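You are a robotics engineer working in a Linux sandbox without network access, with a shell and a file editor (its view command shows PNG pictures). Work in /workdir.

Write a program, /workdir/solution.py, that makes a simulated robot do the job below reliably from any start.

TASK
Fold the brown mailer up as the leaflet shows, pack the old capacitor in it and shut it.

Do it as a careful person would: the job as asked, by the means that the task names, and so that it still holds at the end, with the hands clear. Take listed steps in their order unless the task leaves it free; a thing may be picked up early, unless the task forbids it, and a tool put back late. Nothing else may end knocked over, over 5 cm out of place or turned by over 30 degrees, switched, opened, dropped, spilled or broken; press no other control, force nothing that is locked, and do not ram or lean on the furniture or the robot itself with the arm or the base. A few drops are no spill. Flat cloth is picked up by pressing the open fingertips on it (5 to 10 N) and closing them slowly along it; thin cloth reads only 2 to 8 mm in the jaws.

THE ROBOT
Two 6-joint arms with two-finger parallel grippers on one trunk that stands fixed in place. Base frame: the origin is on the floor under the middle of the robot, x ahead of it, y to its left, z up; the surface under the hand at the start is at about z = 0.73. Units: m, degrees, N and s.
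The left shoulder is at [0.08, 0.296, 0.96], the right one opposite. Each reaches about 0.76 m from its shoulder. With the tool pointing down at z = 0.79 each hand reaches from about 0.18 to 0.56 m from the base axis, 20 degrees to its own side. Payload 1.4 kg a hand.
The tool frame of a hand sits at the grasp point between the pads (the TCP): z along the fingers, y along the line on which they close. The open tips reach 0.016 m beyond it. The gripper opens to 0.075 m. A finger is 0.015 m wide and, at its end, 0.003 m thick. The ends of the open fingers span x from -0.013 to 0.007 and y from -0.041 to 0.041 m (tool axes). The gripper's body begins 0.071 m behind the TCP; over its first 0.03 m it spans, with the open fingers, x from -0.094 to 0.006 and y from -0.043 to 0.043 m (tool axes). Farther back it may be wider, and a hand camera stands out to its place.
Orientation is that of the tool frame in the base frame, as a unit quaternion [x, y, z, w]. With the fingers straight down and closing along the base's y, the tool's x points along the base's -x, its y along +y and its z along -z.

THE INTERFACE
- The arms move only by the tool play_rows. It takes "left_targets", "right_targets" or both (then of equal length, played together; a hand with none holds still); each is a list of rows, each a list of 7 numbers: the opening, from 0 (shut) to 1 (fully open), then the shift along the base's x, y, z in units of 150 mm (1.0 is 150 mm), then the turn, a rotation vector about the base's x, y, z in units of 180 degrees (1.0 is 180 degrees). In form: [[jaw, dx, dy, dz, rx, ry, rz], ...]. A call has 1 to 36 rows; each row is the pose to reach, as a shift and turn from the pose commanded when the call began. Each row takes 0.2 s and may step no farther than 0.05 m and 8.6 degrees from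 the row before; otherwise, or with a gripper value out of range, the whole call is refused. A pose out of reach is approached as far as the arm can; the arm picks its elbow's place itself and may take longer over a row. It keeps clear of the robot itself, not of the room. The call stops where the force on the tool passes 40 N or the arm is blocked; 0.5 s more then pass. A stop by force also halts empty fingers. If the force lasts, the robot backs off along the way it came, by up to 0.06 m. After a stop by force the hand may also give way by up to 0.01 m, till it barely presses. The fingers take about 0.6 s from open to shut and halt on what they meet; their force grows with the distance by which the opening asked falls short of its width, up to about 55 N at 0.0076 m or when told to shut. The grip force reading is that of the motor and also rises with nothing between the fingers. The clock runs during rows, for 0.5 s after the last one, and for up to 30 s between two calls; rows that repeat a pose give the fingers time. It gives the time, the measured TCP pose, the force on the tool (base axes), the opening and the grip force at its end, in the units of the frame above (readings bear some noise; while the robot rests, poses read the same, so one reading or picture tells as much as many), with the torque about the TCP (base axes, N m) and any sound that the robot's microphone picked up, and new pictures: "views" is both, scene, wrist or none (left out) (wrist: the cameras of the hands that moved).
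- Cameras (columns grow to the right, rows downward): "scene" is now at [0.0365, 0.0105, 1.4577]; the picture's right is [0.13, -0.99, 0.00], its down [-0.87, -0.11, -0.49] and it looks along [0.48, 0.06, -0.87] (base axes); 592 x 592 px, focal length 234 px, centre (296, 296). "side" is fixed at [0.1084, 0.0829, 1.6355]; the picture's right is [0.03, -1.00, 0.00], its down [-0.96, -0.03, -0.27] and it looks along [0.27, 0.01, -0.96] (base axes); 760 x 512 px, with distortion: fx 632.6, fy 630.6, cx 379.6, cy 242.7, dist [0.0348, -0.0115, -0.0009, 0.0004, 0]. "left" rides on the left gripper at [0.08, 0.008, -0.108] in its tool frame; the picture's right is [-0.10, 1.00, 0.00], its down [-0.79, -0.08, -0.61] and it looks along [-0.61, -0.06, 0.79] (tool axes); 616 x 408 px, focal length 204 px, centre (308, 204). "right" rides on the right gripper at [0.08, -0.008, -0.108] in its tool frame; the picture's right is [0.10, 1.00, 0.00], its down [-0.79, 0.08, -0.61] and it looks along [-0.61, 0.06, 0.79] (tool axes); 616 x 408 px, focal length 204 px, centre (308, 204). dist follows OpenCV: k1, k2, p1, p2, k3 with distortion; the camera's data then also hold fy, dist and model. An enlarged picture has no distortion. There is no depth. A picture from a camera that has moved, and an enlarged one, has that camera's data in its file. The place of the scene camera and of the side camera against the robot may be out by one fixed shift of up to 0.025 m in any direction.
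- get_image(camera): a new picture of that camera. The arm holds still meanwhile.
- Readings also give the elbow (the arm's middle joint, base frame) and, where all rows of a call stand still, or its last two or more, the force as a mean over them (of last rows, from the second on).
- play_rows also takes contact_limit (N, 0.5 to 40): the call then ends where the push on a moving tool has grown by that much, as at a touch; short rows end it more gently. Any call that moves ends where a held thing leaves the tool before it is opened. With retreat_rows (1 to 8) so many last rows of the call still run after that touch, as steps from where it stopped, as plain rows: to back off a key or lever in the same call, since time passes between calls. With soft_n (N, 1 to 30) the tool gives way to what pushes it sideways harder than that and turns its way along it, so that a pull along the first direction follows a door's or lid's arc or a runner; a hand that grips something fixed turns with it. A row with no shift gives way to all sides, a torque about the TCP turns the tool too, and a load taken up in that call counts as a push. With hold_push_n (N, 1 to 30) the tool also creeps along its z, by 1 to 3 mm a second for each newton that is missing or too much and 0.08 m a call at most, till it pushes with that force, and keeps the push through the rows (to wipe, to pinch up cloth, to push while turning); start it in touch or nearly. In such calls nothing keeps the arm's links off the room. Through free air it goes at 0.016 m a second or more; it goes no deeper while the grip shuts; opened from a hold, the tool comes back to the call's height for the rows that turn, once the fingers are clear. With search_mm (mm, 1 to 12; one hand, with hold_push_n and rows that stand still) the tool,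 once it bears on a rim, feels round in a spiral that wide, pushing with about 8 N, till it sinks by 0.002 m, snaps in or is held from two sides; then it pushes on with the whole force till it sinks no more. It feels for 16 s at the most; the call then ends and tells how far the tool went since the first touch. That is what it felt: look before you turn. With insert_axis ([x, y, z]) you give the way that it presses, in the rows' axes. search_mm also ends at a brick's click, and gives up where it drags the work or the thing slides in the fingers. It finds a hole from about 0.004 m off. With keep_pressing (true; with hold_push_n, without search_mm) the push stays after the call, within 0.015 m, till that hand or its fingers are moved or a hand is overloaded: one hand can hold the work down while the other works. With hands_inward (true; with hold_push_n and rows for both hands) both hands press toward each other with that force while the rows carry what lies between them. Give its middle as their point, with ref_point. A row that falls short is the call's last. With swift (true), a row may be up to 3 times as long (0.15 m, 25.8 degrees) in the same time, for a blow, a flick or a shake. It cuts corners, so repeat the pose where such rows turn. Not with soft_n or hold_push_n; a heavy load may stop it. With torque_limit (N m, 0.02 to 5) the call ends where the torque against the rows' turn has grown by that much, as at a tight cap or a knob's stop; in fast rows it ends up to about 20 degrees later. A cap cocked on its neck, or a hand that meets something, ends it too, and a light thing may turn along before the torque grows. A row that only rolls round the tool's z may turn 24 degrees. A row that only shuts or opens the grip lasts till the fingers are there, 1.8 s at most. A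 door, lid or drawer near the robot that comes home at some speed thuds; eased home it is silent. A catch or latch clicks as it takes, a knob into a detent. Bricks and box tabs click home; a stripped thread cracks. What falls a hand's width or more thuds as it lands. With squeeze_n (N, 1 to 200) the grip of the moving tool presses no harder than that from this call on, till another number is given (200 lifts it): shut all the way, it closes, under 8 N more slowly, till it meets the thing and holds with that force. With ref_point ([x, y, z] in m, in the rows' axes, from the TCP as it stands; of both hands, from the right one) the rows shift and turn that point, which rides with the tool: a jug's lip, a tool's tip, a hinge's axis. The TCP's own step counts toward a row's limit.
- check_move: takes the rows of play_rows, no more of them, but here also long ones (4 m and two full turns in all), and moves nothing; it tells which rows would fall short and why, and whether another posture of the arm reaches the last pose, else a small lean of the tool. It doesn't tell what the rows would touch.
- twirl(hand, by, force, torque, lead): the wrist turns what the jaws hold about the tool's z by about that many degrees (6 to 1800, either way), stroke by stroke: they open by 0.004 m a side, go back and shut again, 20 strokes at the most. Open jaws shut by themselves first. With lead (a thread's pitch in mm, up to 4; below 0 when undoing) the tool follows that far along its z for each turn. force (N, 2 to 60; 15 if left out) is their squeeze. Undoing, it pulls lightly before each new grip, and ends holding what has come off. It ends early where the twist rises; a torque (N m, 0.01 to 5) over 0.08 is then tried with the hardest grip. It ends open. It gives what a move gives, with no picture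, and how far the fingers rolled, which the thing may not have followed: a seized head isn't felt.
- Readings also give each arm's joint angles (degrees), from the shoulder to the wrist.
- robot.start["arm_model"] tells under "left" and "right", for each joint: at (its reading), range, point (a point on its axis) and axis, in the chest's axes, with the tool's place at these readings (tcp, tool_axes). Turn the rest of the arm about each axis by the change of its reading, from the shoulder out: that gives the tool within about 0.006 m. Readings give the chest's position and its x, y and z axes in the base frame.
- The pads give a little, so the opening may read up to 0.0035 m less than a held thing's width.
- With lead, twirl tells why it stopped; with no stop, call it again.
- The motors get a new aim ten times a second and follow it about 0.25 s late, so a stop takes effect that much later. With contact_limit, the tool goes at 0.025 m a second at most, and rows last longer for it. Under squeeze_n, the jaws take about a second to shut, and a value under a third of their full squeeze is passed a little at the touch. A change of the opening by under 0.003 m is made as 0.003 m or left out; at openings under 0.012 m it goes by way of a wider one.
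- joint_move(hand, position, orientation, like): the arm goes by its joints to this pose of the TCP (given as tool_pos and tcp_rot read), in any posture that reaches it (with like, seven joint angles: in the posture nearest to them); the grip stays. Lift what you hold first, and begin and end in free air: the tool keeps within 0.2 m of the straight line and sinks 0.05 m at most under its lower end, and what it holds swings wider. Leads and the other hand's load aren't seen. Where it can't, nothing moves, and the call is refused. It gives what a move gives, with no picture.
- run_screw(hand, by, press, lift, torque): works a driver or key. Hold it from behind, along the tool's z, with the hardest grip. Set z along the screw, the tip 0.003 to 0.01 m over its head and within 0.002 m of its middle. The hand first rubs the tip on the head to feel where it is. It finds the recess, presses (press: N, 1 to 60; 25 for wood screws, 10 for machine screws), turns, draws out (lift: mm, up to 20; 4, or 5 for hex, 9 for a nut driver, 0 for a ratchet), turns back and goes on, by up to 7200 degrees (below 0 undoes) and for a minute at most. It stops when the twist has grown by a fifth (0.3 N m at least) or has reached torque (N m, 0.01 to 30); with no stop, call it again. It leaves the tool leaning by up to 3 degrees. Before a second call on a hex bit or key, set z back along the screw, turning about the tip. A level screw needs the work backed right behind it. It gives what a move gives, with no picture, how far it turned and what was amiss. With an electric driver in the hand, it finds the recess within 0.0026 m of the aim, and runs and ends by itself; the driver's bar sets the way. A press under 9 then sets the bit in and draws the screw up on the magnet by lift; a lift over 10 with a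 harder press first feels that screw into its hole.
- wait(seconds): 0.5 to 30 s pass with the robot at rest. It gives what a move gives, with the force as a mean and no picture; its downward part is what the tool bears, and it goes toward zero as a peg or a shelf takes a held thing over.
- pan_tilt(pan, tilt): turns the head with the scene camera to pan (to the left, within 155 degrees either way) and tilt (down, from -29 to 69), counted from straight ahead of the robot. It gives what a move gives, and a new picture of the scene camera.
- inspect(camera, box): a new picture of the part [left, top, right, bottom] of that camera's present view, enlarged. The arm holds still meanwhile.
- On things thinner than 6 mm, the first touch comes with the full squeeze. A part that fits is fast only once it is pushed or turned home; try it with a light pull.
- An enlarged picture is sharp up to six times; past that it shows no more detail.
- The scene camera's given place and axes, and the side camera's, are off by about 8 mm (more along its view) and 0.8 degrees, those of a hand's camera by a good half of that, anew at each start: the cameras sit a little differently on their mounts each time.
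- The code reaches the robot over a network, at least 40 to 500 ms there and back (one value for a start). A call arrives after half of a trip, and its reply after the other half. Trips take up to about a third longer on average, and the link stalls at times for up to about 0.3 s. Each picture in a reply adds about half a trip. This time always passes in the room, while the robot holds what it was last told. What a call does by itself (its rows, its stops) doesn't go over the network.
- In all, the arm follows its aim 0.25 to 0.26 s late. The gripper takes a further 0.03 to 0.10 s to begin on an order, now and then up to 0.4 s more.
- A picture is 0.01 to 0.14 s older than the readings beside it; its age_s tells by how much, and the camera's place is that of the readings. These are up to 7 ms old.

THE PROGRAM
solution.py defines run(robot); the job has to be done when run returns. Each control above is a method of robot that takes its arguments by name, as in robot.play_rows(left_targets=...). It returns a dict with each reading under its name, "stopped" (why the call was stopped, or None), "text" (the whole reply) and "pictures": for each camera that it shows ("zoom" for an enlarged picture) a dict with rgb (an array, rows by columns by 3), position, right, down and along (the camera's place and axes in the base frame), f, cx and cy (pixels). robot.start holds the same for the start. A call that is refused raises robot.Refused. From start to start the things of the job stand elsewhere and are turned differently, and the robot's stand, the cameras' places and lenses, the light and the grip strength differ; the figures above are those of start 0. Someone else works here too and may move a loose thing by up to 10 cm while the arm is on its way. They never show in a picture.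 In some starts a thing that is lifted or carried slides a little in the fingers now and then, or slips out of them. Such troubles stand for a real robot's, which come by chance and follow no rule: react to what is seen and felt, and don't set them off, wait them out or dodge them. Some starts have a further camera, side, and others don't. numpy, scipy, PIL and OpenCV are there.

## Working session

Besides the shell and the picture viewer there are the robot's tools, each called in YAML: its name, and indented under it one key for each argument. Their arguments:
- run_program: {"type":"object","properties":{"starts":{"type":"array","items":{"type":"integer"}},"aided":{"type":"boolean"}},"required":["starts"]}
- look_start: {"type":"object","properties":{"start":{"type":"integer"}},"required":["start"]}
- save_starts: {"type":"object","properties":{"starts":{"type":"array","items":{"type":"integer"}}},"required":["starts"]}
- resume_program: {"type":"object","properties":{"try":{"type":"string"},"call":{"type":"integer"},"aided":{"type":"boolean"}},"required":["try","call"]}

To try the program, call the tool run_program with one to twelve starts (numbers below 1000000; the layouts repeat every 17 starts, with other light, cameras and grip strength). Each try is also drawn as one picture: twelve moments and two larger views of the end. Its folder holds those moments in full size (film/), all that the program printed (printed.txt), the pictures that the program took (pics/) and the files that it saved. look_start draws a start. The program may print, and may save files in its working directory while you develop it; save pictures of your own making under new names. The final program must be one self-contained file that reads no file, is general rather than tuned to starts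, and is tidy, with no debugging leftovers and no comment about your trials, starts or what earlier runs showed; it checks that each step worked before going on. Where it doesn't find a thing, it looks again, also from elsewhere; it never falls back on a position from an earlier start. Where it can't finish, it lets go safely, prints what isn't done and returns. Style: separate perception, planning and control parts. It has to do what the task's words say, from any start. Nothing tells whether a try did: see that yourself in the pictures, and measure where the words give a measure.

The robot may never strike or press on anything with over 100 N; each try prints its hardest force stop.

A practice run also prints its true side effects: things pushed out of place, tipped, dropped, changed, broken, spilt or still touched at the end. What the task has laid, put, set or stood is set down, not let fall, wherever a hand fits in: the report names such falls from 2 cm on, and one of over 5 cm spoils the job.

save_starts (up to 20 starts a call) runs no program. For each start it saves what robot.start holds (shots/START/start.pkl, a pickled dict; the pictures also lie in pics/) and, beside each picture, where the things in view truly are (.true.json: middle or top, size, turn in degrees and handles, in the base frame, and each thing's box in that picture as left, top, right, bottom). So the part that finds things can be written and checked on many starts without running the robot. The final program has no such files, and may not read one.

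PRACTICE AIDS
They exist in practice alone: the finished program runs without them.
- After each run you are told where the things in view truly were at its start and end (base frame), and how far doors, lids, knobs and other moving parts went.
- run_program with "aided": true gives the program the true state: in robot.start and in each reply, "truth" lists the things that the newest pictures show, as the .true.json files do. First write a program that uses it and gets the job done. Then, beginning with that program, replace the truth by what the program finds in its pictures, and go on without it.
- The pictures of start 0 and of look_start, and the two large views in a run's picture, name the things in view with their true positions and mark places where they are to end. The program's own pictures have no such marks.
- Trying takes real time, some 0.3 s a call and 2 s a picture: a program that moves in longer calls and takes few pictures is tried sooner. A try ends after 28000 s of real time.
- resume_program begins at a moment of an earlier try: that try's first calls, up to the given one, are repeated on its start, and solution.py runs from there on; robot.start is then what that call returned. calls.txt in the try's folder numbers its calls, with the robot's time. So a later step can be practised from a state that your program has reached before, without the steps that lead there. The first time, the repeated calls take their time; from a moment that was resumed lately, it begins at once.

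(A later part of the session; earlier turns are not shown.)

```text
truly, at the start (base frame, m): brown mailer middle [0.425, 0.099, 0.731], turned -16.0 degrees; old capacitor middle [0.396, -0.156, 0.746], turned 105.0 degrees; brown mailer inside top [0.426, 0.103, 0.733], turned -16.0 degrees; brown mailer left wall top middle [0.282, 0.139, 0.731], turned to 0.0 degrees (shut 90.0, open 0.0); brown mailer left outer wall middle [0.31, 0.131, 0.731], turned to -0.0 degrees (shut 90.0, open 0.0); brown mailer left inner wall middle [0.255, 0.147, 0.731], turned to 0.0 degrees (shut 90.0, open 0.0); brown mailer left back ear middle [0.337, 0.205, 0.731], turned to 0.0 degrees (shut 90.0, open 0.0); brown mailer left front ear middle [0.294, 0.055, 0.731], turned to -0.0 degrees (shut 90.0, open 0.0); brown mailer front wall middle [0.403, 0.023, 0.731], turned to 0.0 degrees (shut 90.0, open 0.0); brown mailer left lid wing middle [0.371, 0.279, 0.731], turned to 0.0 degrees (shut 90.0, open 0.0); brown mailer back wall middle [0.446, 0.176, 0.731], turned to -0.0 degrees (shut 90.0, open 0.0); brown mailer right front ear middle [0.513, -0.006, 0.731], turned to -0.0 degrees (shut 90.0, open 0.0); brown mailer lid middle [0.467, 0.251, 0.731], turned to -0.0 degrees (shut 90.0, open 0.0); brown mailer tuck flap middle [0.487, 0.322, 0.731], turned to -0.0 degrees (shut 90.0, open 0.0); brown mailer right outer wall middle [0.539, 0.067, 0.731], turned to -0.0 degrees (shut 90.0, open 0.0); brown mailer right back ear middle [0.555, 0.144, 0.731], turned to 0.0 degrees (shut 90.0, open 0.0)
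truly, at the end (base frame, m): brown mailer middle [0.413, -0.013, 0.731], turned -87.0 degrees; old capacitor middle [0.399, -0.018, 0.749], turned 96.0 degrees; brown mailer inside top [0.417, -0.013, 0.733], turned -87.0 degrees; brown mailer right wall top middle [0.417, -0.103, 0.783], turned to 87.5 degrees (shut 90.0, open 0.0); brown mailer right front ear middle [0.386, -0.105, 0.756], turned to 89.5 degrees (shut 90.0, open 0.0); brown mailer right outer wall middle [0.417, -0.107, 0.757], turned to 89.4 degrees (shut 90.0, open 0.0); brown mailer right lid wing middle [0.417, -0.096, 0.762], turned to 88.8 degrees (shut 90.0, open 0.0); brown mailer right inner wall middle [0.417, -0.1, 0.758], turned to 91.6 degrees (shut 90.0, open 0.0); brown mailer left wall top middle [0.408, 0.077, 0.782], turned to 92.6 degrees (shut 90.0, open 0.0); brown mailer right back ear middle [0.447, -0.102, 0.755], turned to 89.5 degrees (shut 90.0, open 0.0); brown mailer left outer wall middle [0.408, 0.08, 0.757], turned to 89.5 degrees (shut 90.0, open 0.0); brown mailer left front ear middle [0.378, 0.075, 0.756], turned to 89.5 degrees (shut 90.0, open 0.0); brown mailer left lid wing middle [0.409, 0.069, 0.762], turned to 88.7 degrees (shut 90.0, open 0.0); brown mailer left inner wall middle [0.409, 0.073, 0.757], turned to 86.6 degrees (shut 90.0, open 0.0); brown mailer left back ear middle [0.439, 0.078, 0.755], turned to 89.5 degrees (shut 90.0, open 0.0); brown mailer front wall middle [0.359, -0.016, 0.757], turned to 89.3 degrees (shut 90.0, open 0.0)
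truly, parts that move: brown mailer left wall top turns from 90 (shut) to 0 (open) degrees: 0 at the start, -0.8 to 94 on the way, 92.6 at the end; brown mailer left outer wall turns from 90 (shut) to 0 (open) degrees: -0 at the start, -0.1 to 90.5 on the way, 89.5 at the end; brown mailer left inner wall turns from 90 (shut) to 0 (open) degrees: 0 at the start, -0.1 to 112.2 on the way, 86.6 at the end; brown mailer left back ear turns from 90 (shut) to 0 (open) degrees: 0 at the start, -33.6 to 155 on the way, 89.5 at the end; brown mailer left front ear turns from 90 (shut) to 0 (open) degrees: -0 at the start, -55.7 to 160 on the way, 89.5 at the end; brown mailer front wall turns from 90 (shut) to 0 (open) degrees: 0 at the start, 0 to 157.2 on the way, 89.3 at the end; brown mailer left lid wing turns from 90 (shut) to 0 (open) degrees: 0 at the start, -0.1 to 166.4 on the way, 88.7 at the end; brown mailer back wall turns from 90 (shut) to 0 (open) degrees: -0 at the start, -0 to 150.7 on the way, 91.1 at the end
Trouble in raising the front wall: right hand out of reach, approached as far as the arm can: row 17 (row 17: the arm would meet the robot's body; short by 0.00
The mailer is folded, packed and shut.
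t 1088 real 1649 dict_values([1, 5, 3, 3, 1, 4, 1, 2, 2, 1, 2, 1, 1]) fw=88 bw=91 l=91 tf=92 rfe=90 rbe=90 row=89 rwt=90 riw=90 rlw=86 lfe=90 lbe=90 low=90 lwt=90 liw=90 llw=88

start 112: the program ran to its end; ended at 1160 s after 585 calls; force stops 0; side effects: none; picture: runs/081_start112/film.png
truly, at the start (base frame, m): brown mailer middle [0.465, 0.164, 0.731], turned -117.0 degrees; old capacitor middle [0.478, -0.145, 0.746], turned -58.0 degrees; brown mailer inside top [0.468, 0.162, 0.733], turned -117.0 degrees; brown mailer front wall middle [0.394, 0.2, 0.731], turned to 0.0 degrees (shut 90.0, open 0.0); brown mailer left front ear middle [0.447, 0.3, 0.731], turned to -0.0 degrees (shut 90.0, open 0.0); brown mailer left outer wall middle [0.519, 0.269, 0.731], turned to -0.0 degrees (shut 90.0, open 0.0); brown mailer left wall top middle [0.533, 0.295, 0.731], turned to 0.0 degrees (shut 90.0, open 0.0); brown mailer left inner wall middle [0.546, 0.32, 0.731], turned to 0.0 degrees (shut 90.0, open 0.0); brown mailer right front ear middle [0.343, 0.099, 0.731], turned to -0.0 degrees (shut 90.0, open 0.0); brown mailer left back ear middle [0.586, 0.228, 0.731], turned to 0.0 degrees (shut 90.0, open 0.0); brown mailer back wall middle [0.535, 0.127, 0.731], turned to -0.0 degrees (shut 90.0, open 0.0); brown mailer right outer wall middle [0.41, 0.058, 0.731], turned to -0.0 degrees (shut 90.0, open 0.0); brown mailer right wall top middle [0.397, 0.032, 0.731], turned to 0.0 degrees (shut 90.0, open 0.0); brown mailer right back ear middle [0.482, 0.027, 0.731], turned to 0.0 degrees (shut 90.0, open 0.0); brown mailer right inner wall middle [0.384, 0.007, 0.731], turned to 0.0 degrees (shut 90.0, open 0.0); brown mailer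 left lid wing middle [0.652, 0.18, 0.731], turned to 0.0 degrees (shut 90.0, open 0.0)
truly, at the end (base frame, m): brown mailer middle [0.402, -0.002, 0.731], turned -97.0 degrees; old capacitor middle [0.403, 0.005, 0.749], turned 82.0 degrees; brown mailer inside top [0.406, -0.003, 0.733], turned -97.0 degrees; brown mailer right wall top middle [0.391, -0.092, 0.782], turned to 93.5 degrees (shut 90.0, open 0.0); brown mailer right front ear middle [0.36, -0.088, 0.756], turned to 89.5 degrees (shut 90.0, open 0.0); brown mailer right outer wall middle [0.391, -0.095, 0.757], turned to 89.5 degrees (shut 90.0, open 0.0); brown mailer right lid wing middle [0.392, -0.084, 0.762], turned to 88.7 degrees (shut 90.0, open 0.0); brown mailer right inner wall middle [0.391, -0.088, 0.757], turned to 85.7 degrees (shut 90.0, open 0.0); brown mailer right back ear middle [0.421, -0.095, 0.755], turned to 89.5 degrees (shut 90.0, open 0.0); brown mailer left wall top middle [0.412, 0.087, 0.783], turned to 87.6 degrees (shut 90.0, open 0.0); brown mailer left front ear middle [0.382, 0.091, 0.756], turned to 89.5 degrees (shut 90.0, open 0.0); brown mailer lid middle [0.402, -0.002, 0.78], turned to 91.5 degrees (shut 90.0, open 0.0); brown mailer left outer wall middle [0.413, 0.091, 0.757], turned to 89.4 degrees (shut 90.0, open 0.0); brown mailer left lid wing middle [0.412, 0.08, 0.762], turned to 88.8 degrees (shut 90.0, open 0.0); brown mailer left inner wall middle [0.412, 0.084, 0.758], turned to 91.6 degrees (shut 90.0, open 0.0); brown mailer front wall middle [0.348, 0.004, 0.757], turned to 89.3 degrees (shut 90.0, open 0.0)
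truly, parts that move: brown mailer front wall turns from 90 (shut) to 0 (open) degrees: 0 at the start, 0 to 159.6 on the way, 89.3 at the end; brown mailer left front ear turns from 90 (shut) to 0 (open) degrees: -0 at the start, -73.8 to 159.9 on the way, 89.5 at the end; brown mailer left outer wall turns from 90 (shut) to 0 (open) degrees: -0 at the start, -0.1 to 90.7 on the way, 89.4 at the end; brown mailer left wall top turns from 90 (shut) to 0 (open) degrees: 0 at the start, -1.5 to 89.1 on the way, 87.6 at the end; brown mailer left inner wall turns from 90 (shut) to 0 (open) degrees: 0 at the start, 0 to 129.4 on the way, 91.6 at the end; brown mailer right front ear turns from 90 (shut) to 0 (open) degrees: -0 at the start, -73.8 to 161.5 on the way, 89.5 at the end; brown mailer left back ear turns from 90 (shut) to 0 (open) degrees: 0 at the start, -54.7 to 156.7 on the way, 89.5 at the end; brown mailer back wall turns from 90 (shut) to 0 (open) degrees: -0 at the start, -0 to 156.9 on the way, 91.1 at the end
The mailer is folded, packed and shut.
t 1159 real 1625 dict_values([1, 4, 3, 4, 1, 4, 1, 2, 2, 1, 2, 1, 1]) fw=88 bw=91 l=92 tf=104 rfe=90 rbe=90 row=89 rwt=90 riw=90 rlw=86 lfe=90 lbe=90 low=90 lwt=90 liw=90 llw=89

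start 113: the program ran to its end; ended at 1227 s after 583 calls; force stops 0; side effects: none; picture: runs/081_start113/film.png
truly, at the start (base frame, m): brown mailer middle [0.443, 0.049, 0.731], turned -59.0 degrees; old capacitor middle [0.435, -0.309, 0.746], turned 135.0 degrees; brown mailer inside top [0.447, 0.051, 0.733], turned -59.0 degrees; brown mailer left front ear middle [0.318, 0.106, 0.731], turned to -0.0 degrees (shut 90.0, open 0.0); brown mailer left outer wall middle [0.382, 0.151, 0.731], turned to -0.0 degrees (shut 90.0, open 0.0); brown mailer left wall top middle [0.367, 0.175, 0.731], turned to 0.0 degrees (shut 90.0, open 0.0); brown mailer left inner wall middle [0.352, 0.2, 0.731], turned to 0.0 degrees (shut 90.0, open 0.0); brown mailer front wall middle [0.375, 0.008, 0.731], turned to 0.0 degrees (shut 90.0, open 0.0); brown mailer left back ear middle [0.452, 0.186, 0.731], turned to 0.0 degrees (shut 90.0, open 0.0); brown mailer right front ear middle [0.435, -0.089, 0.731], turned to -0.0 degrees (shut 90.0, open 0.0); brown mailer back wall middle [0.511, 0.09, 0.731], turned to -0.0 degrees (shut 90.0, open 0.0); brown mailer right inner wall middle [0.534, -0.102, 0.731], turned to 0.0 degrees (shut 90.0, open 0.0); brown mailer right wall top middle [0.519, -0.078, 0.731], turned to 0.0 degrees (shut 90.0, open 0.0); brown mailer left lid wing middle [0.527, 0.217, 0.731], turned to 0.0 degrees (shut 90.0, open 0.0); brown mailer right outer wall middle [0.505, -0.053, 0.731], turned to -0.0 degrees (shut 90.0, open 0.0); brown mailer lid middle [0.578, 0.13, 0.731], turned to -0.0 degrees (shut 90.0, open 0.0)
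truly, at the end (base frame, m): brown mailer middle [0.414, -0.014, 0.731], turned -91.0 degrees; old capacitor middle [0.42, -0.025, 0.749], turned -90.0 degrees; brown mailer inside top [0.418, -0.014, 0.733], turned -91.0 degrees; brown mailer right wall top middle [0.413, -0.105, 0.783], turned to 88.5 degrees (shut 90.0, open 0.0); brown mailer right front ear middle [0.382, -0.104, 0.756], turned to 89.5 degrees (shut 90.0, open 0.0); brown mailer right outer wall middle [0.413, -0.108, 0.757], turned to 89.4 degrees (shut 90.0, open 0.0); brown mailer right lid wing middle [0.413, -0.097, 0.762], turned to 89.4 degrees (shut 90.0, open 0.0); brown mailer right inner wall middle [0.413, -0.101, 0.758], turned to 90.7 degrees (shut 90.0, open 0.0); brown mailer right back ear middle [0.443, -0.105, 0.755], turned to 89.5 degrees (shut 90.0, open 0.0); brown mailer left wall top middle [0.415, 0.076, 0.783], turned to 82.0 degrees (shut 90.0, open 0.0); brown mailer left front ear middle [0.384, 0.076, 0.756], turned to 89.5 degrees (shut 90.0, open 0.0); brown mailer left outer wall middle [0.415, 0.079, 0.757], turned to 89.5 degrees (shut 90.0, open 0.0); brown mailer front wall middle [0.36, -0.014, 0.757], turned to 89.3 degrees (shut 90.0, open 0.0); brown mailer lid middle [0.415, -0.014, 0.78], turned to 91.5 degrees (shut 90.0, open 0.0); brown mailer tuck flap middle [0.363, -0.014, 0.756], turned to 88.0 degrees (shut 90.0, open 0.0); brown mailer left inner wall middle [0.415, 0.072, 0.758], turned to 97.1 degrees (shut 90.0, open 0.0)
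truly, parts that move: brown mailer left front ear turns from 90 (shut) to 0 (open) degrees: -0 at the start, -73 to 161.9 on the way, 89.5 at the end; brown mailer left outer wall turns from 90 (shut) to 0 (open) degrees: -0 at the start, -0.1 to 90.7 on the way, 89.5 at the end; brown mailer left wall top turns from 90 (shut) to 0 (open) degrees: 0 at the start, -1.6 to 83.4 on the way, 82 at the end; brown mailer left inner wall turns from 90 (shut) to 0 (open) degrees: 0 at the start, -0.1 to 138.4 on the way, 97.1 at the end; brown mailer front wall turns from 90 (shut) to 0 (open) degrees: 0 at the start, 0 to 161.5 on the way, 89.3 at the end; brown mailer left back ear turns from 90 (shut) to 0 (open) degrees: 0 at the start, -41.3 to 153.7 on the way, 89.5 at the end; brown mailer right front ear turns from 90 (shut) to 0 (open) degrees: -0 at the start, -73 to 161.6 on the way, 89.5 at the end; brown mailer back wall turns from 90 (shut) to 0 (open) degrees: -0 at the start, -0 to 152.8 on the way, 91.1 at the end
The mailer is folded, packed and shut.
t 1225 real 1773 dict_values([1, 5, 4, 2, 1, 4, 1, 2, 2, 1, 2, 1, 1]) fw=88 bw=92 l=91 tf=104 rfe=90 rbe=90 row=90 rwt=90 riw=90 rlw=90 lfe=90 lbe=90 low=90 lwt=90 liw=90 llw=88

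start 116: the program ran to its end; ended at 1228 s after 606 calls; force stops 0; side effects: none; picture: runs/081_start116/film.png
truly, at the start (base frame, m): brown mailer middle [0.375, 0.158, 0.731], turned -68.0 degrees; old capacitor middle [0.271, -0.112, 0.746], turned -177.0 degrees; brown mailer inside top [0.379, 0.16, 0.733], turned -68.0 degrees; brown mailer left outer wall middle [0.331, 0.269, 0.731], turned to -0.0 degrees (shut 90.0, open 0.0); brown mailer left front ear middle [0.26, 0.234, 0.731], turned to -0.0 degrees (shut 90.0, open 0.0); brown mailer left wall top middle [0.32, 0.295, 0.731], turned to 0.0 degrees (shut 90.0, open 0.0); brown mailer left inner wall middle [0.31, 0.322, 0.731], turned to 0.0 degrees (shut 90.0, open 0.0); brown mailer right front ear middle [0.345, 0.024, 0.731], turned to -0.0 degrees (shut 90.0, open 0.0); brown mailer left back ear middle [0.406, 0.292, 0.731], turned to 0.0 degrees (shut 90.0, open 0.0); brown mailer front wall middle [0.302, 0.129, 0.731], turned to 0.0 degrees (shut 90.0, open 0.0); brown mailer back wall middle [0.449, 0.188, 0.731], turned to -0.0 degrees (shut 90.0, open 0.0); brown mailer right wall top middle [0.43, 0.021, 0.731], turned to 0.0 degrees (shut 90.0, open 0.0); brown mailer right inner wall middle [0.44, -0.006, 0.731], turned to 0.0 degrees (shut 90.0, open 0.0); brown mailer right outer wall middle [0.419, 0.048, 0.731], turned to -0.0 degrees (shut 90.0, open 0.0); brown mailer left lid wing middle [0.485, 0.31, 0.731], turned to 0.0 degrees (shut 90.0, open 0.0); brown mailer lid middle [0.521, 0.216, 0.731], turned to -0.0 degrees (shut 90.0, open 0.0)
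truly, at the end (base frame, m): brown mailer middle [0.404, -0.012, 0.731], turned -89.0 degrees; old capacitor middle [0.395, -0.026, 0.749], turned -91.0 degrees; brown mailer inside top [0.408, -0.012, 0.733], turned -89.0 degrees; brown mailer right wall top middle [0.405, -0.102, 0.783], turned to 87.5 degrees (shut 90.0, open 0.0); brown mailer right outer wall middle [0.405, -0.106, 0.757], turned to 89.4 degrees (shut 90.0, open 0.0); brown mailer right front ear middle [0.375, -0.103, 0.756], turned to 89.5 degrees (shut 90.0, open 0.0); brown mailer right lid wing middle [0.406, -0.094, 0.762], turned to 88.8 degrees (shut 90.0, open 0.0); brown mailer right inner wall middle [0.405, -0.098, 0.758], turned to 91.7 degrees (shut 90.0, open 0.0); brown mailer left wall top middle [0.403, 0.078, 0.783], turned to 80.6 degrees (shut 90.0, open 0.0); brown mailer left outer wall middle [0.403, 0.081, 0.757], turned to 89.5 degrees (shut 90.0, open 0.0); brown mailer left front ear middle [0.372, 0.078, 0.756], turned to 89.5 degrees (shut 90.0, open 0.0); brown mailer left inner wall middle [0.403, 0.074, 0.758], turned to 98.5 degrees (shut 90.0, open 0.0); brown mailer left lid wing middle [0.403, 0.07, 0.762], turned to 88.8 degrees (shut 90.0, open 0.0); brown mailer left back ear middle [0.433, 0.078, 0.755], turned to 89.5 degrees (shut 90.0, open 0.0); brown mailer lid middle [0.405, -0.012, 0.78], turned to 91.5 degrees (shut 90.0, open 0.0); brown mailer front wall middle [0.35, -0.013, 0.757], turned to 89.3 degrees (shut 90.0, open 0.0)
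truly, parts that move: brown mailer left outer wall turns from 90 (shut) to 0 (open) degrees: -0 at the start, -0.1 to 90.7 on the way, 89.5 at the end; brown mailer left front ear turns from 90 (shut) to 0 (open) degrees: -0 at the start, -64 to 158.7 on the way, 89.5 at the end; brown mailer left wall top turns from 90 (shut) to 0 (open) degrees: 0 at the start, -1.1 to 82.1 on the way, 80.6 at the end; brown mailer left inner wall turns from 90 (shut) to 0 (open) degrees: 0 at the start, 0 to 138.5 on the way, 98.5 at the end; brown mailer right front ear turns from 90 (shut) to 0 (open) degrees: -0 at the start, -64 to 160.8 on the way, 89.5 at the end; brown mailer left back ear turns from 90 (shut) to 0 (open) degrees: 0 at the start, -42.1 to 154.4 on the way, 89.5 at the end; brown mailer front wall turns from 90 (shut) to 0 (open) degrees: 0 at the start, 0 to 158.7 on the way, 89.3 at the end; brown mailer back wall turns from 90 (shut) to 0 (open) degrees: -0 at the start, -0 to 153.2 on the way, 91.1 at the end
The mailer is folded, packed and shut.
t 1227 real 1697 dict_values([1, 5, 4, 2, 1, 4, 2, 2, 2, 1, 2, 1, 1]) fw=88 bw=92 l=91 tf=92 rfe=90 rbe=90 row=90 rwt=90 riw=90 rlw=87 lfe=90 lbe=90 low=90 lwt=90 liw=90 llw=88

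start 117: the program ran to its end; ended at 1105 s after 623 calls; force stops 1, the hardest at 40 N; side effects: none; picture: runs/081_start117/film.png
truly, at the start (base frame, m): brown mailer middle [0.375, 0.099, 0.731], turned -66.0 degrees; old capacitor middle [0.405, -0.228, 0.746], turned -160.0 degrees; brown mailer inside top [0.379, 0.101, 0.733], turned -66.0 degrees; brown mailer left outer wall middle [0.328, 0.209, 0.731], turned to -0.0 degrees (shut 90.0, open 0.0); brown mailer left wall top middle [0.316, 0.235, 0.731], turned to 0.0 degrees (shut 90.0, open 0.0); brown mailer left back ear middle [0.402, 0.235, 0.731], turned to 0.0 degrees (shut 90.0, open 0.0); brown mailer back wall middle [0.448, 0.131, 0.731], turned to -0.0 degrees (shut 90.0, open 0.0); brown mailer left front ear middle [0.258, 0.172, 0.731], turned to -0.0 degrees (shut 90.0, open 0.0); brown mailer left inner wall middle [0.305, 0.261, 0.731], turned to 0.0 degrees (shut 90.0, open 0.0); brown mailer front wall middle [0.303, 0.068, 0.731], turned to 0.0 degrees (shut 90.0, open 0.0); brown mailer left lid wing middle [0.481, 0.255, 0.731], turned to 0.0 degrees (shut 90.0, open 0.0); brown mailer lid middle [0.52, 0.162, 0.731], turned to -0.0 degrees (shut 90.0, open 0.0); brown mailer right outer wall middle [0.423, -0.01, 0.731], turned to -0.0 degrees (shut 90.0, open 0.0); brown mailer right back ear middle [0.492, 0.027, 0.731], turned to 0.0 degrees (shut 90.0, open 0.0); brown mailer right front ear middle [0.349, -0.036, 0.731], turned to -0.0 degrees (shut 90.0, open 0.0); brown mailer right wall top middle [0.434, -0.036, 0.731], turned to 0.0 degrees (shut 90.0, open 0.0)
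truly, at the end (base frame, m): brown mailer middle [0.404, -0.011, 0.731], turned -87.0 degrees; old capacitor middle [0.402, -0.026, 0.749], turned -89.0 degrees; brown mailer inside top [0.408, -0.011, 0.733], turned -87.0 degrees; brown mailer right wall top middle [0.408, -0.101, 0.783], turned to 82.9 degrees (shut 90.0, open 0.0); brown mailer left wall top middle [0.4, 0.079, 0.783], turned to 80.2 degrees (shut 90.0, open 0.0); brown mailer right outer wall middle [0.408, -0.105, 0.757], turned to 89.5 degrees (shut 90.0, open 0.0); brown mailer right front ear middle [0.377, -0.103, 0.756], turned to 89.5 degrees (shut 90.0, open 0.0); brown mailer right lid wing middle [0.408, -0.093, 0.762], turned to 88.8 degrees (shut 90.0, open 0.0); brown mailer right inner wall middle [0.408, -0.097, 0.758], turned to 96.2 degrees (shut 90.0, open 0.0); brown mailer left outer wall middle [0.4, 0.082, 0.757], turned to 89.5 degrees (shut 90.0, open 0.0); brown mailer right back ear middle [0.438, -0.1, 0.755], turned to 89.5 degrees (shut 90.0, open 0.0); brown mailer left front ear middle [0.369, 0.078, 0.756], turned to 89.5 degrees (shut 90.0, open 0.0); brown mailer left inner wall middle [0.4, 0.075, 0.759], turned to 98.9 degrees (shut 90.0, open 0.0); brown mailer left lid wing middle [0.401, 0.071, 0.762], turned to 88.8 degrees (shut 90.0, open 0.0); brown mailer left back ear middle [0.43, 0.08, 0.755], turned to 89.5 degrees (shut 90.0, open 0.0); brown mailer lid middle [0.405, -0.011, 0.78], turned to 91.5 degrees (shut 90.0, open 0.0)
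truly, parts that move: brown mailer left outer wall turns from 90 (shut) to 0 (open) degrees: -0 at the start, -0.1 to 90.7 on the way, 89.5 at the end; brown mailer left wall top turns from 90 (shut) to 0 (open) degrees: 0 at the start, -1.1 to 81.7 on the way, 80.2 at the end; brown mailer left back ear turns from 90 (shut) to 0 (open) degrees: 0 at the start, -48.2 to 154.7 on the way, 89.5 at the end; brown mailer back wall turns from 90 (shut) to 0 (open) degrees: -0 at the start, -0.1 to 154.9 on the way, 91.1 at the end; brown mailer left front ear turns from 90 (shut) to 0 (open) degrees: -0 at the start, -78.8 to 161 on the way, 89.5 at the end; brown mailer left inner wall turns from 90 (shut) to 0 (open) degrees: 0 at the start, 0 to 138.6 on the way, 98.9 at the end; brown mailer front wall turns from 90 (shut) to 0 (open) degrees: 0 at the start, 0 to 163.2 on the way, 89.3 at the end; brown mailer left lid wing turns from 90 (shut) to 0 (open) degrees: 0 at the start, -0.3 to 166.7 on the way, 88.8 at the end
Trouble in curling a flap: left hand out of reach, approached as far as the arm can: row 16 (row 16: the arm would meet the robot's body; short by 0.012 m and 2
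Trouble in raising the front wall: stopped in row 3 (right hand): the force on the tool passed its limit at 40 N (the readings are from after the stop); the com
The mailer is folded, packed and shut.
t 1105 real 1652 dict_values([1, 6, 4, 3, 1, 4, 1, 2, 2, 1, 2, 1, 1]) fw=89 bw=91 l=92 tf=90 rfe=90 rbe=90 row=89 rwt=90 riw=90 rlw=86 lfe=90 lbe=90 low=90 lwt=90 liw=90 llw=87
```

```bash
cd /workdir
mkdir -p old/dev081 && cp dev/*.py old/dev081/ && cp solution.py old/sol081.py; cat dev/core.py
```

```text
import copy
import re
from collections import Counter
from itertools import permutations, product
import cv2
import numpy as np
from scipy.optimize import least_squares
from scipy.spatial import cKDTree
from scipy.spatial.transform import Rotation
HANDS = ('left', 'right')
X, Y, UP = np.eye(3)
DOWN = np.diag([-1., 1, -1])
OPEN = 75.
def vec(*a): return np.array(a, float)
def sind(a): return np.sin(np.radians(a))
def cosd(a): return np.cos(np.radians(a))
def norm(v): return float(np.linalg.norm(v))
def spin(a, t):
    x, y, z = a; c, s = np.cos(t), np.sin(t); C = 1 - c
    return np.array([[c+x*x*C, x*y*C-z*s, x*z*C+y*s], [x*y*C+z*s, c+y*y*C, y*z*C-x*s], [x*z*C-y*s, y*z*C+x*s, c+z*z*C]])
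def expm(v):
    t = norm(v); return np.eye(3) if t < 1e-12 else spin(np.asarray(v) / t, t)
def logm(R):
    v = vec(R[2, 1]-R[1, 2], R[0, 2]-R[2, 0], R[1, 0]-R[0, 1]) / 2; s = norm(v); c = (np.trace(R) - 1) / 2
    if s < 1e-4 and c < 0: return Rotation.from_matrix(R).as_rotvec()
    return v if s < 1e-9 else v / s * np.arctan2(s, c)
def Rx(d): return spin(X, np.radians(d))
def Ry(d): return spin(Y, np.radians(d))
def Rz(d): return spin(UP, np.radians(d))
def cross(a, b):
    return np.stack([a[..., 1]*b[..., 2]-a[..., 2]*b[..., 1], a[..., 2]*b[..., 0]-a[..., 0]*b[..., 2], a[..., 0]*b[..., 1]-a[..., 1]*b[..., 0]], -1)
def wrap(a): return (a + 180) % 360 - 180
def camera_of(pic): return np.array(pic['position']) * 1000, np.array([pic['right'], pic['down'], pic['along']]).T
class Failed(Exception): pass
def need(ok, what):
    if not ok: raise Failed(what)
class Chain:
    USED = [0, 1, 3, 4, 5, 6]
    def __init__(s, start, h):
        m = start['arm_model'][h]; U = s.USED
        o = vec(0, 0, round(start['chest position'][2], 3))
        s.at = np.radians(m['at'])[U]; s.lim = np.radians(m['range'])[U]
        s.pt = (np.array(m['point'])[U] + o) * 1000; s.ax = np.array(m['axis'])[U]; s.ax /= np.linalg.norm(s.ax, axis=1)[:, None]
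        s.tcp = (np.array(m['tcp']) + o) * 1000
        u, _, vt = np.linalg.svd(np.array(m['tool_axes']).T); s.R = u @ vt
    def moved(s, shift, tilt):
        K = copy.copy(s); Q = expm(tilt); foot = s.pt[0]
        K.pt = foot + shift + (s.pt - foot) @ Q.T; K.tcp = foot + shift + Q @ (s.tcp - foot); K.ax = s.ax @ Q.T; K.R = Q @ s.R; return K
    def links(s, q):
        R = np.eye(3); t = np.zeros(3); P = []; A = []
        for i in range(6):
            P.append(R @ s.pt[i] + t); A.append(R @ s.ax[i])
            Ri = spin(s.ax[i], q[i] - s.at[i]); t = t + R @ (s.pt[i] - Ri @ s.pt[i]); R = R @ Ri
        return R @ s.tcp + t, R @ s.R, np.array(P), np.array(A)
    def fk(s, q): return s.links(q)[:2]
    def fk_many(s, Q):
        R = np.eye(3); t = np.zeros((3, 1))
        for i in range(6):
            Ri = Rotation.from_rotvec((Q[:, i:i + 1] - s.at[i]) * s.ax[i]).as_matrix(); t = t + R @ (s.pt[i] - Ri @ s.pt[i])[..., None]; R = R @ Ri
        return R @ s.tcp + t[..., 0], R @ s.R
    def ik(s, p, R, q, it=40, clip=True):
        q = np.array(q, float)
        for _ in range(it):
            p1, R1, P, A = s.links(q); e = np.r_[p - p1, 200 * logm(R @ R1.T)]
            if norm(e) < 0.02: break
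            J = np.vstack([cross(A, p1 - P).T, 200 * A.T])
            d = np.linalg.solve(J.T @ J + 10 * np.eye(6), J.T @ e)
            q = q + d * min(1, 0.5 / np.abs(d).max())
            if clip: q = np.clip(q, s.lim[:, 0], s.lim[:, 1])
        return q, norm(e)
class Key:
    """p: where the tool point `at` (x, side, z) is to be; side -1/+1 is a finger's inner face, 0 the middle"""
    def __init__(s, p=None, R=None, w=None, F=None, at=None, M=None, bite=0.):
        s.p = None if p is None else np.asarray(p, float); s.R = R; s.w = w; s.F = None if F is None else np.asarray(F, float); s.at = at
        s.M = None if M is None else np.asarray(M, float); s.bite = bite
    def offset(s, at=None):
        x, side, z = at or s.at; return vec(x, side * s.w / 2, z)
    def tcp(s): return s.p - s.R @ s.offset()
    def point(s, at): return s.tcp() + s.R @ s.offset(at)
TIP = (0, 0, 16)
ZERO = np.zeros(3)
def fill(start, keys, step=25, turn=6):
    out = []; a = start
    for k in keys:
        at = k.at or a.at; p0 = a.point(at)
        b = Key(p0 if k.p is None else k.p, a.R if k.R is None else k.R, a.w if k.w is None else k.w, a.F if k.F is None else k.F, at, a.M if k.M is None else k.M, k.bite)
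        v = logm(b.R @ a.R.T)
        n = int(np.ceil(max(1, norm(b.p - p0) / step, np.degrees(norm(v)) / turn, norm(b.F - a.F) / 4, abs(b.w - a.w) / (step * 2)) - 1e-6))
        for t in np.arange(1, n + 1) / n:
            out.append(Key(p0 + (b.p - p0) * t, expm(v * t) @ a.R, a.w + (b.w - a.w) * t, a.F + (b.F - a.F) * t, at, a.M + (b.M - a.M) * t, b.bite))
        a = b
    return out
class Arm:
    KP = vec(80, 80, 80, 10, 10, 10); FLEX = np.radians([.08, .08, .08, .65, .65, .65]); BIAS = np.radians([0, -.12, 0, 0, 0, 0])
    PLAY = np.radians([.17, 0, 0, 0, 0, 0])
    def __init__(s, start, h):
        s.h = h; s.drawn = Chain(start, h); s.adrift = False; s.read(start); s.jaw = min(OPEN, s.opening)
        p, R = s.drawn.fk(s.q); pos, axes = camera_of(start['pictures'][h]); s.mount = (pos - p) @ R, R.T @ axes
        s.correct(np.zeros(17)); s.reach = Reach(s); s.resync()
    def correct(s, errors):
        """take on the errors of the joints' zeros (6), the foot's place (3) and tilt (2), the camera's place (3) and turn (3)"""
        s.off = np.radians(errors[:6]); s.K = s.drawn.moved(errors[6:9], np.radians([*errors[9:11], 0]))
        s.eye = s.mount[0] + errors[11:14]; s.eye_axes = expm(np.radians(errors[14:])) @ s.mount[1]
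    def read(s, r):
        h = s.h
        s.q = s.drawn.ik(np.array(r[h + '_tool_pos']) * 1000, Rotation.from_quat(r[h + '_tcp_rot']).as_matrix(), np.radians(r[h + '_joint angles'])[Chain.USED], it=3, clip=False)[0]
        s.opening = r[h + '_opening'] * 1000
    def joints_of(s, pic):
        """the joints' readings when a picture was taken, less their play"""
        pos, axes = camera_of(pic); R = axes @ s.mount[1].T
        return s.drawn.ik(pos - R @ s.mount[0], R, s.q, clip=False)[0] - s.PLAY * s.slip
    def camera(s, q):
        p, R = s.K.fk(q + s.off); return p + R @ s.eye, R @ s.eye_axes
    def resync(s):
        s.qc = s.q.copy(); s.goal = s.q + s.off; s.slip = np.zeros(6); p, R = s.K.fk(s.goal); s.key = Key(p, R, s.jaw, ZERO, (0, 0, 0), ZERO)
    def inward(s, p):
        d = (s.K.pt[0] - p) * vec(1, 1, 0); return .7 * (d / norm(d) + UP)
    def lead(s, r):
        """how far the joints' aim lies ahead of them, told by the motors' force reading"""
        p, R, P, A = s.K.links(s.q)
        return -(cross(A, p - P) @ r[s.h + '_wrist_force'] / 1000 + A @ r[s.h + '_ft_torque']) / s.KP
    def torque(s): return s.KP * (s.qc - s.q - s.BIAS)
    def joints(s): return s.q + s.off - s.FLEX * s.torque() - s.PLAY * np.tanh(s.torque() / .2)
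    def now(s):
        p, R = s.K.fk(s.joints()); return Key(p, R, s.opening, ZERO, (0, 0, 0), ZERO)
    def band(s, p):
        return np.radians([.3, .6 + 3e-3 * (np.hypot(*(p - s.K.pt[0])[:2]) - 330), .55, .45, .5, .5])
    def force(s, at=TIP):
        p, R, P, A = s.K.links(s.joints()); wt = 1 / (s.band(p) * s.KP)
        return np.linalg.lstsq(cross(A, s.now().point(at) - P) / 1000 * wt[:, None], s.torque() * wt, rcond=None)[0]
    def commands(s, rows):
        out = []; q = s.goal; slip = s.slip
        for k in rows:
            q1, e = s.K.ik(k.tcp(), k.R, q, clip=False)
            dq = q1 - q; slip = slip + (np.sign(dq) - slip) * np.minimum(1, abs(dq) / np.radians(0.15)); q = q1
            p, R, P, A = s.K.links(q); tau = (cross(A, k.p - P) @ k.F + (0 if k.M is None else A @ k.M)) / 1000
            give = tau * (1 / s.KP + s.FLEX); tau = tau / max(1, norm(give @ cross(A, k.p - P)) / 188, np.degrees(abs(give).max()) / 24)
            lead = s.band(p) * slip + tau / s.KP; qc = q - s.off + s.BIAS + lead + tau * s.FLEX + s.PLAY * np.tanh(lead * s.KP / .2)
            if e > 1 or (qc < s.K.lim[:, 0]).any() or (qc > s.K.lim[:, 1]).any(): raise Failed(f'the {s.h} hand cannot reach {k.p.round()}')
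            out.append((qc, q, slip, k))
        return out
class Frame:
    def __init__(s, t=ZERO, yaw=0.): s.t = np.asarray(t, float); s.yaw = yaw; s.R = Rz(yaw)
    def out(s, p): return s.t + np.asarray(p, float) @ s.R.T
    def into(s, p): return (np.asarray(p, float) - s.t) @ s.R
    def key(s, k):
        R, F, M = [None if v is None else s.R @ v for v in (k.R, k.F, k.M)]
        return Key(None if k.p is None else s.out(k.p), R, k.w, F, k.at, M, k.bite)
class Bot:
    """the robot's two arms; keys are given in the mailer's frame f"""
    def __init__(s, robot):
        s.r = robot; s.last = {}; s.A = {h: Arm(robot.start, h) for h in HANDS}; s.f = Frame(); s.pics = {}; s.note(robot.start)
        s.angles = dict.fromkeys(CREASES, 0.); s.loose = set(); s.can = s.lay = None; s.packed = False; s.room = Room(); s.lookouts = {}; s.head = s.stations = None; s.busy = 'right'; s.held = None; s.mishaps = []; s.slips = Counter(); s.tries = Counter(); s.cleared = s.picked = None
    def note(s, r):
        s.last = {**s.last, **r}; s.pics.update(r.get('pictures') or {})
        if 'left_joint angles' in r:
            for a in s.A.values(): a.read(r)
        return r
    def call(s, tool, **args):
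        try: return s.note(getattr(s.r, tool)(**args))
        except s.r.Refused as why: raise Failed(f'{tool} was refused: {why}')
    def jm(s, h, p, R):
        """move by the joints, which also tells the arm's aim anew"""
        a = s.A[h]; q, _ = a.K.ik(np.asarray(p, float), R, a.goal); pc, Rc = a.drawn.fk(q - a.off)
        r = s.call('joint_move', hand=h, position=(pc / 1000).tolist(), orientation=Rotation.from_matrix(Rc).as_quat().tolist(), like=np.insert(np.degrees(q - a.off), 2, 0).tolist())
        a.adrift = False; a.qc = q - a.off; a.slip = np.tanh((a.qc - a.q) * a.KP / .2); a.goal = q; a.key = Key(p, R, a.jaw, ZERO, (0, 0, 0), ZERO)
        if r['stopped']: s.regain(); raise Failed(r['stopped'])
    def regain(s):
        """a stop halts both arms: learn where their aims have been left"""
        r = s.call('wait', seconds=.5)
        for a in s.A.values(): a.resync(); a.qc = a.q + a.lead(r); a.adrift = True
    def send(s, C, **kw):
        n = max(map(len, C.values())); todo = [{h: v[min(i, len(v) - 1)] for h, v in C.items()} for i in range(n)]; heard = ''
        for _ in range(n + 20):
            if not todo: break
            prev = {h: s.A[h].qc for h in C}; batch = []
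            while todo and len(batch) < 36:
                row = todo[0]; big = 0
                for h in C:
                    (p0, R0), (p1, R1) = s.A[h].drawn.fk(prev[h]), s.A[h].drawn.fk(row[h][0])
                    big = max(big, norm(p1 - p0) / 48, np.degrees(norm(logm(R1 @ R0.T))) / 8.3)
                if big > 1: row = {h: (prev[h] + (row[h][0] - prev[h]) / np.ceil(big * 1.1),) + row[h][1:] for h in C}
                else: todo.pop(0)
                batch.append(row); prev = {h: row[h][0] for h in C}
            args = {}
            for h in C:
                a = s.A[h]; p0, R0 = a.drawn.fk(a.qc); args[h + '_targets'] = rows = []
                for row in batch:
                    p, R = a.drawn.fk(row[h][0]); k = row[h][3]
                    rows.append([float(np.clip((k.w - k.bite) / OPEN, 0, 1))] + np.r_[(p - p0) / 150, logm(R @ R0.T) / np.pi].tolist())
            r = s.call('play_rows', **args, **kw); heard += r['text']; done = len(batch)
            if r['stopped'] and (m := re.search(r'row (\d+)', r['stopped'])): done = int(m.group(1))
            for h in C:
                a = s.A[h]; a.qc, a.goal, a.slip, a.key = batch[done - 1][h]; a.jaw = a.key.w
            if r['stopped'] and 'left the tool' in r['stopped']:
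                C = {h: (a.qc, a.goal, a.slip, a.key) for h, a in s.A.items()}; todo = [{**C, **row} for row in batch[done - 1:] + todo]; s.regain(); debug('   (left the tool)')
            elif r['stopped'] or 'out of reach' in r['text']:
                s.regain(); raise Failed(r['stopped'] or re.search('.*out of reach.*', r['text'])[0])
        return heard
    def settle(s, h, tol=1.2, tries=2, gain=.9):
        """make up for what the arm falls short of its last key"""
        a = s.A[h]
        for _ in range(tries):
            if norm(a.now().point(a.key.at) - a.key.p) < tol: break
            step = gain * (a.goal - a.joints()); s.send({h: [(a.qc + step, a.goal, a.slip, a.key)] * 2})
    def plan(s, h, keys, step=25, turn=6): return s.A[h].commands(fill(s.A[h].key, [s.f.key(k) for k in keys], step, turn))
    def go(s, h, *keys, step=25, turn=6, **kw): return s.send({h: s.plan(h, keys, step, turn)}, **kw)
    def tip(s, h, at=TIP): return s.f.into(s.A[h].now().point(at))
    def axes(s, h): return s.f.R.T @ s.A[h].now().R
def grip(head, lean=0., beta=0., flip=1):
    """jaws close along `head`; lean>0: the hand's top goes toward `head`; beta tilts it along the hinge"""
    return Rz(head) @ Ry(lean) @ Rx(beta) @ DOWN @ Rz(90 * flip)
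```

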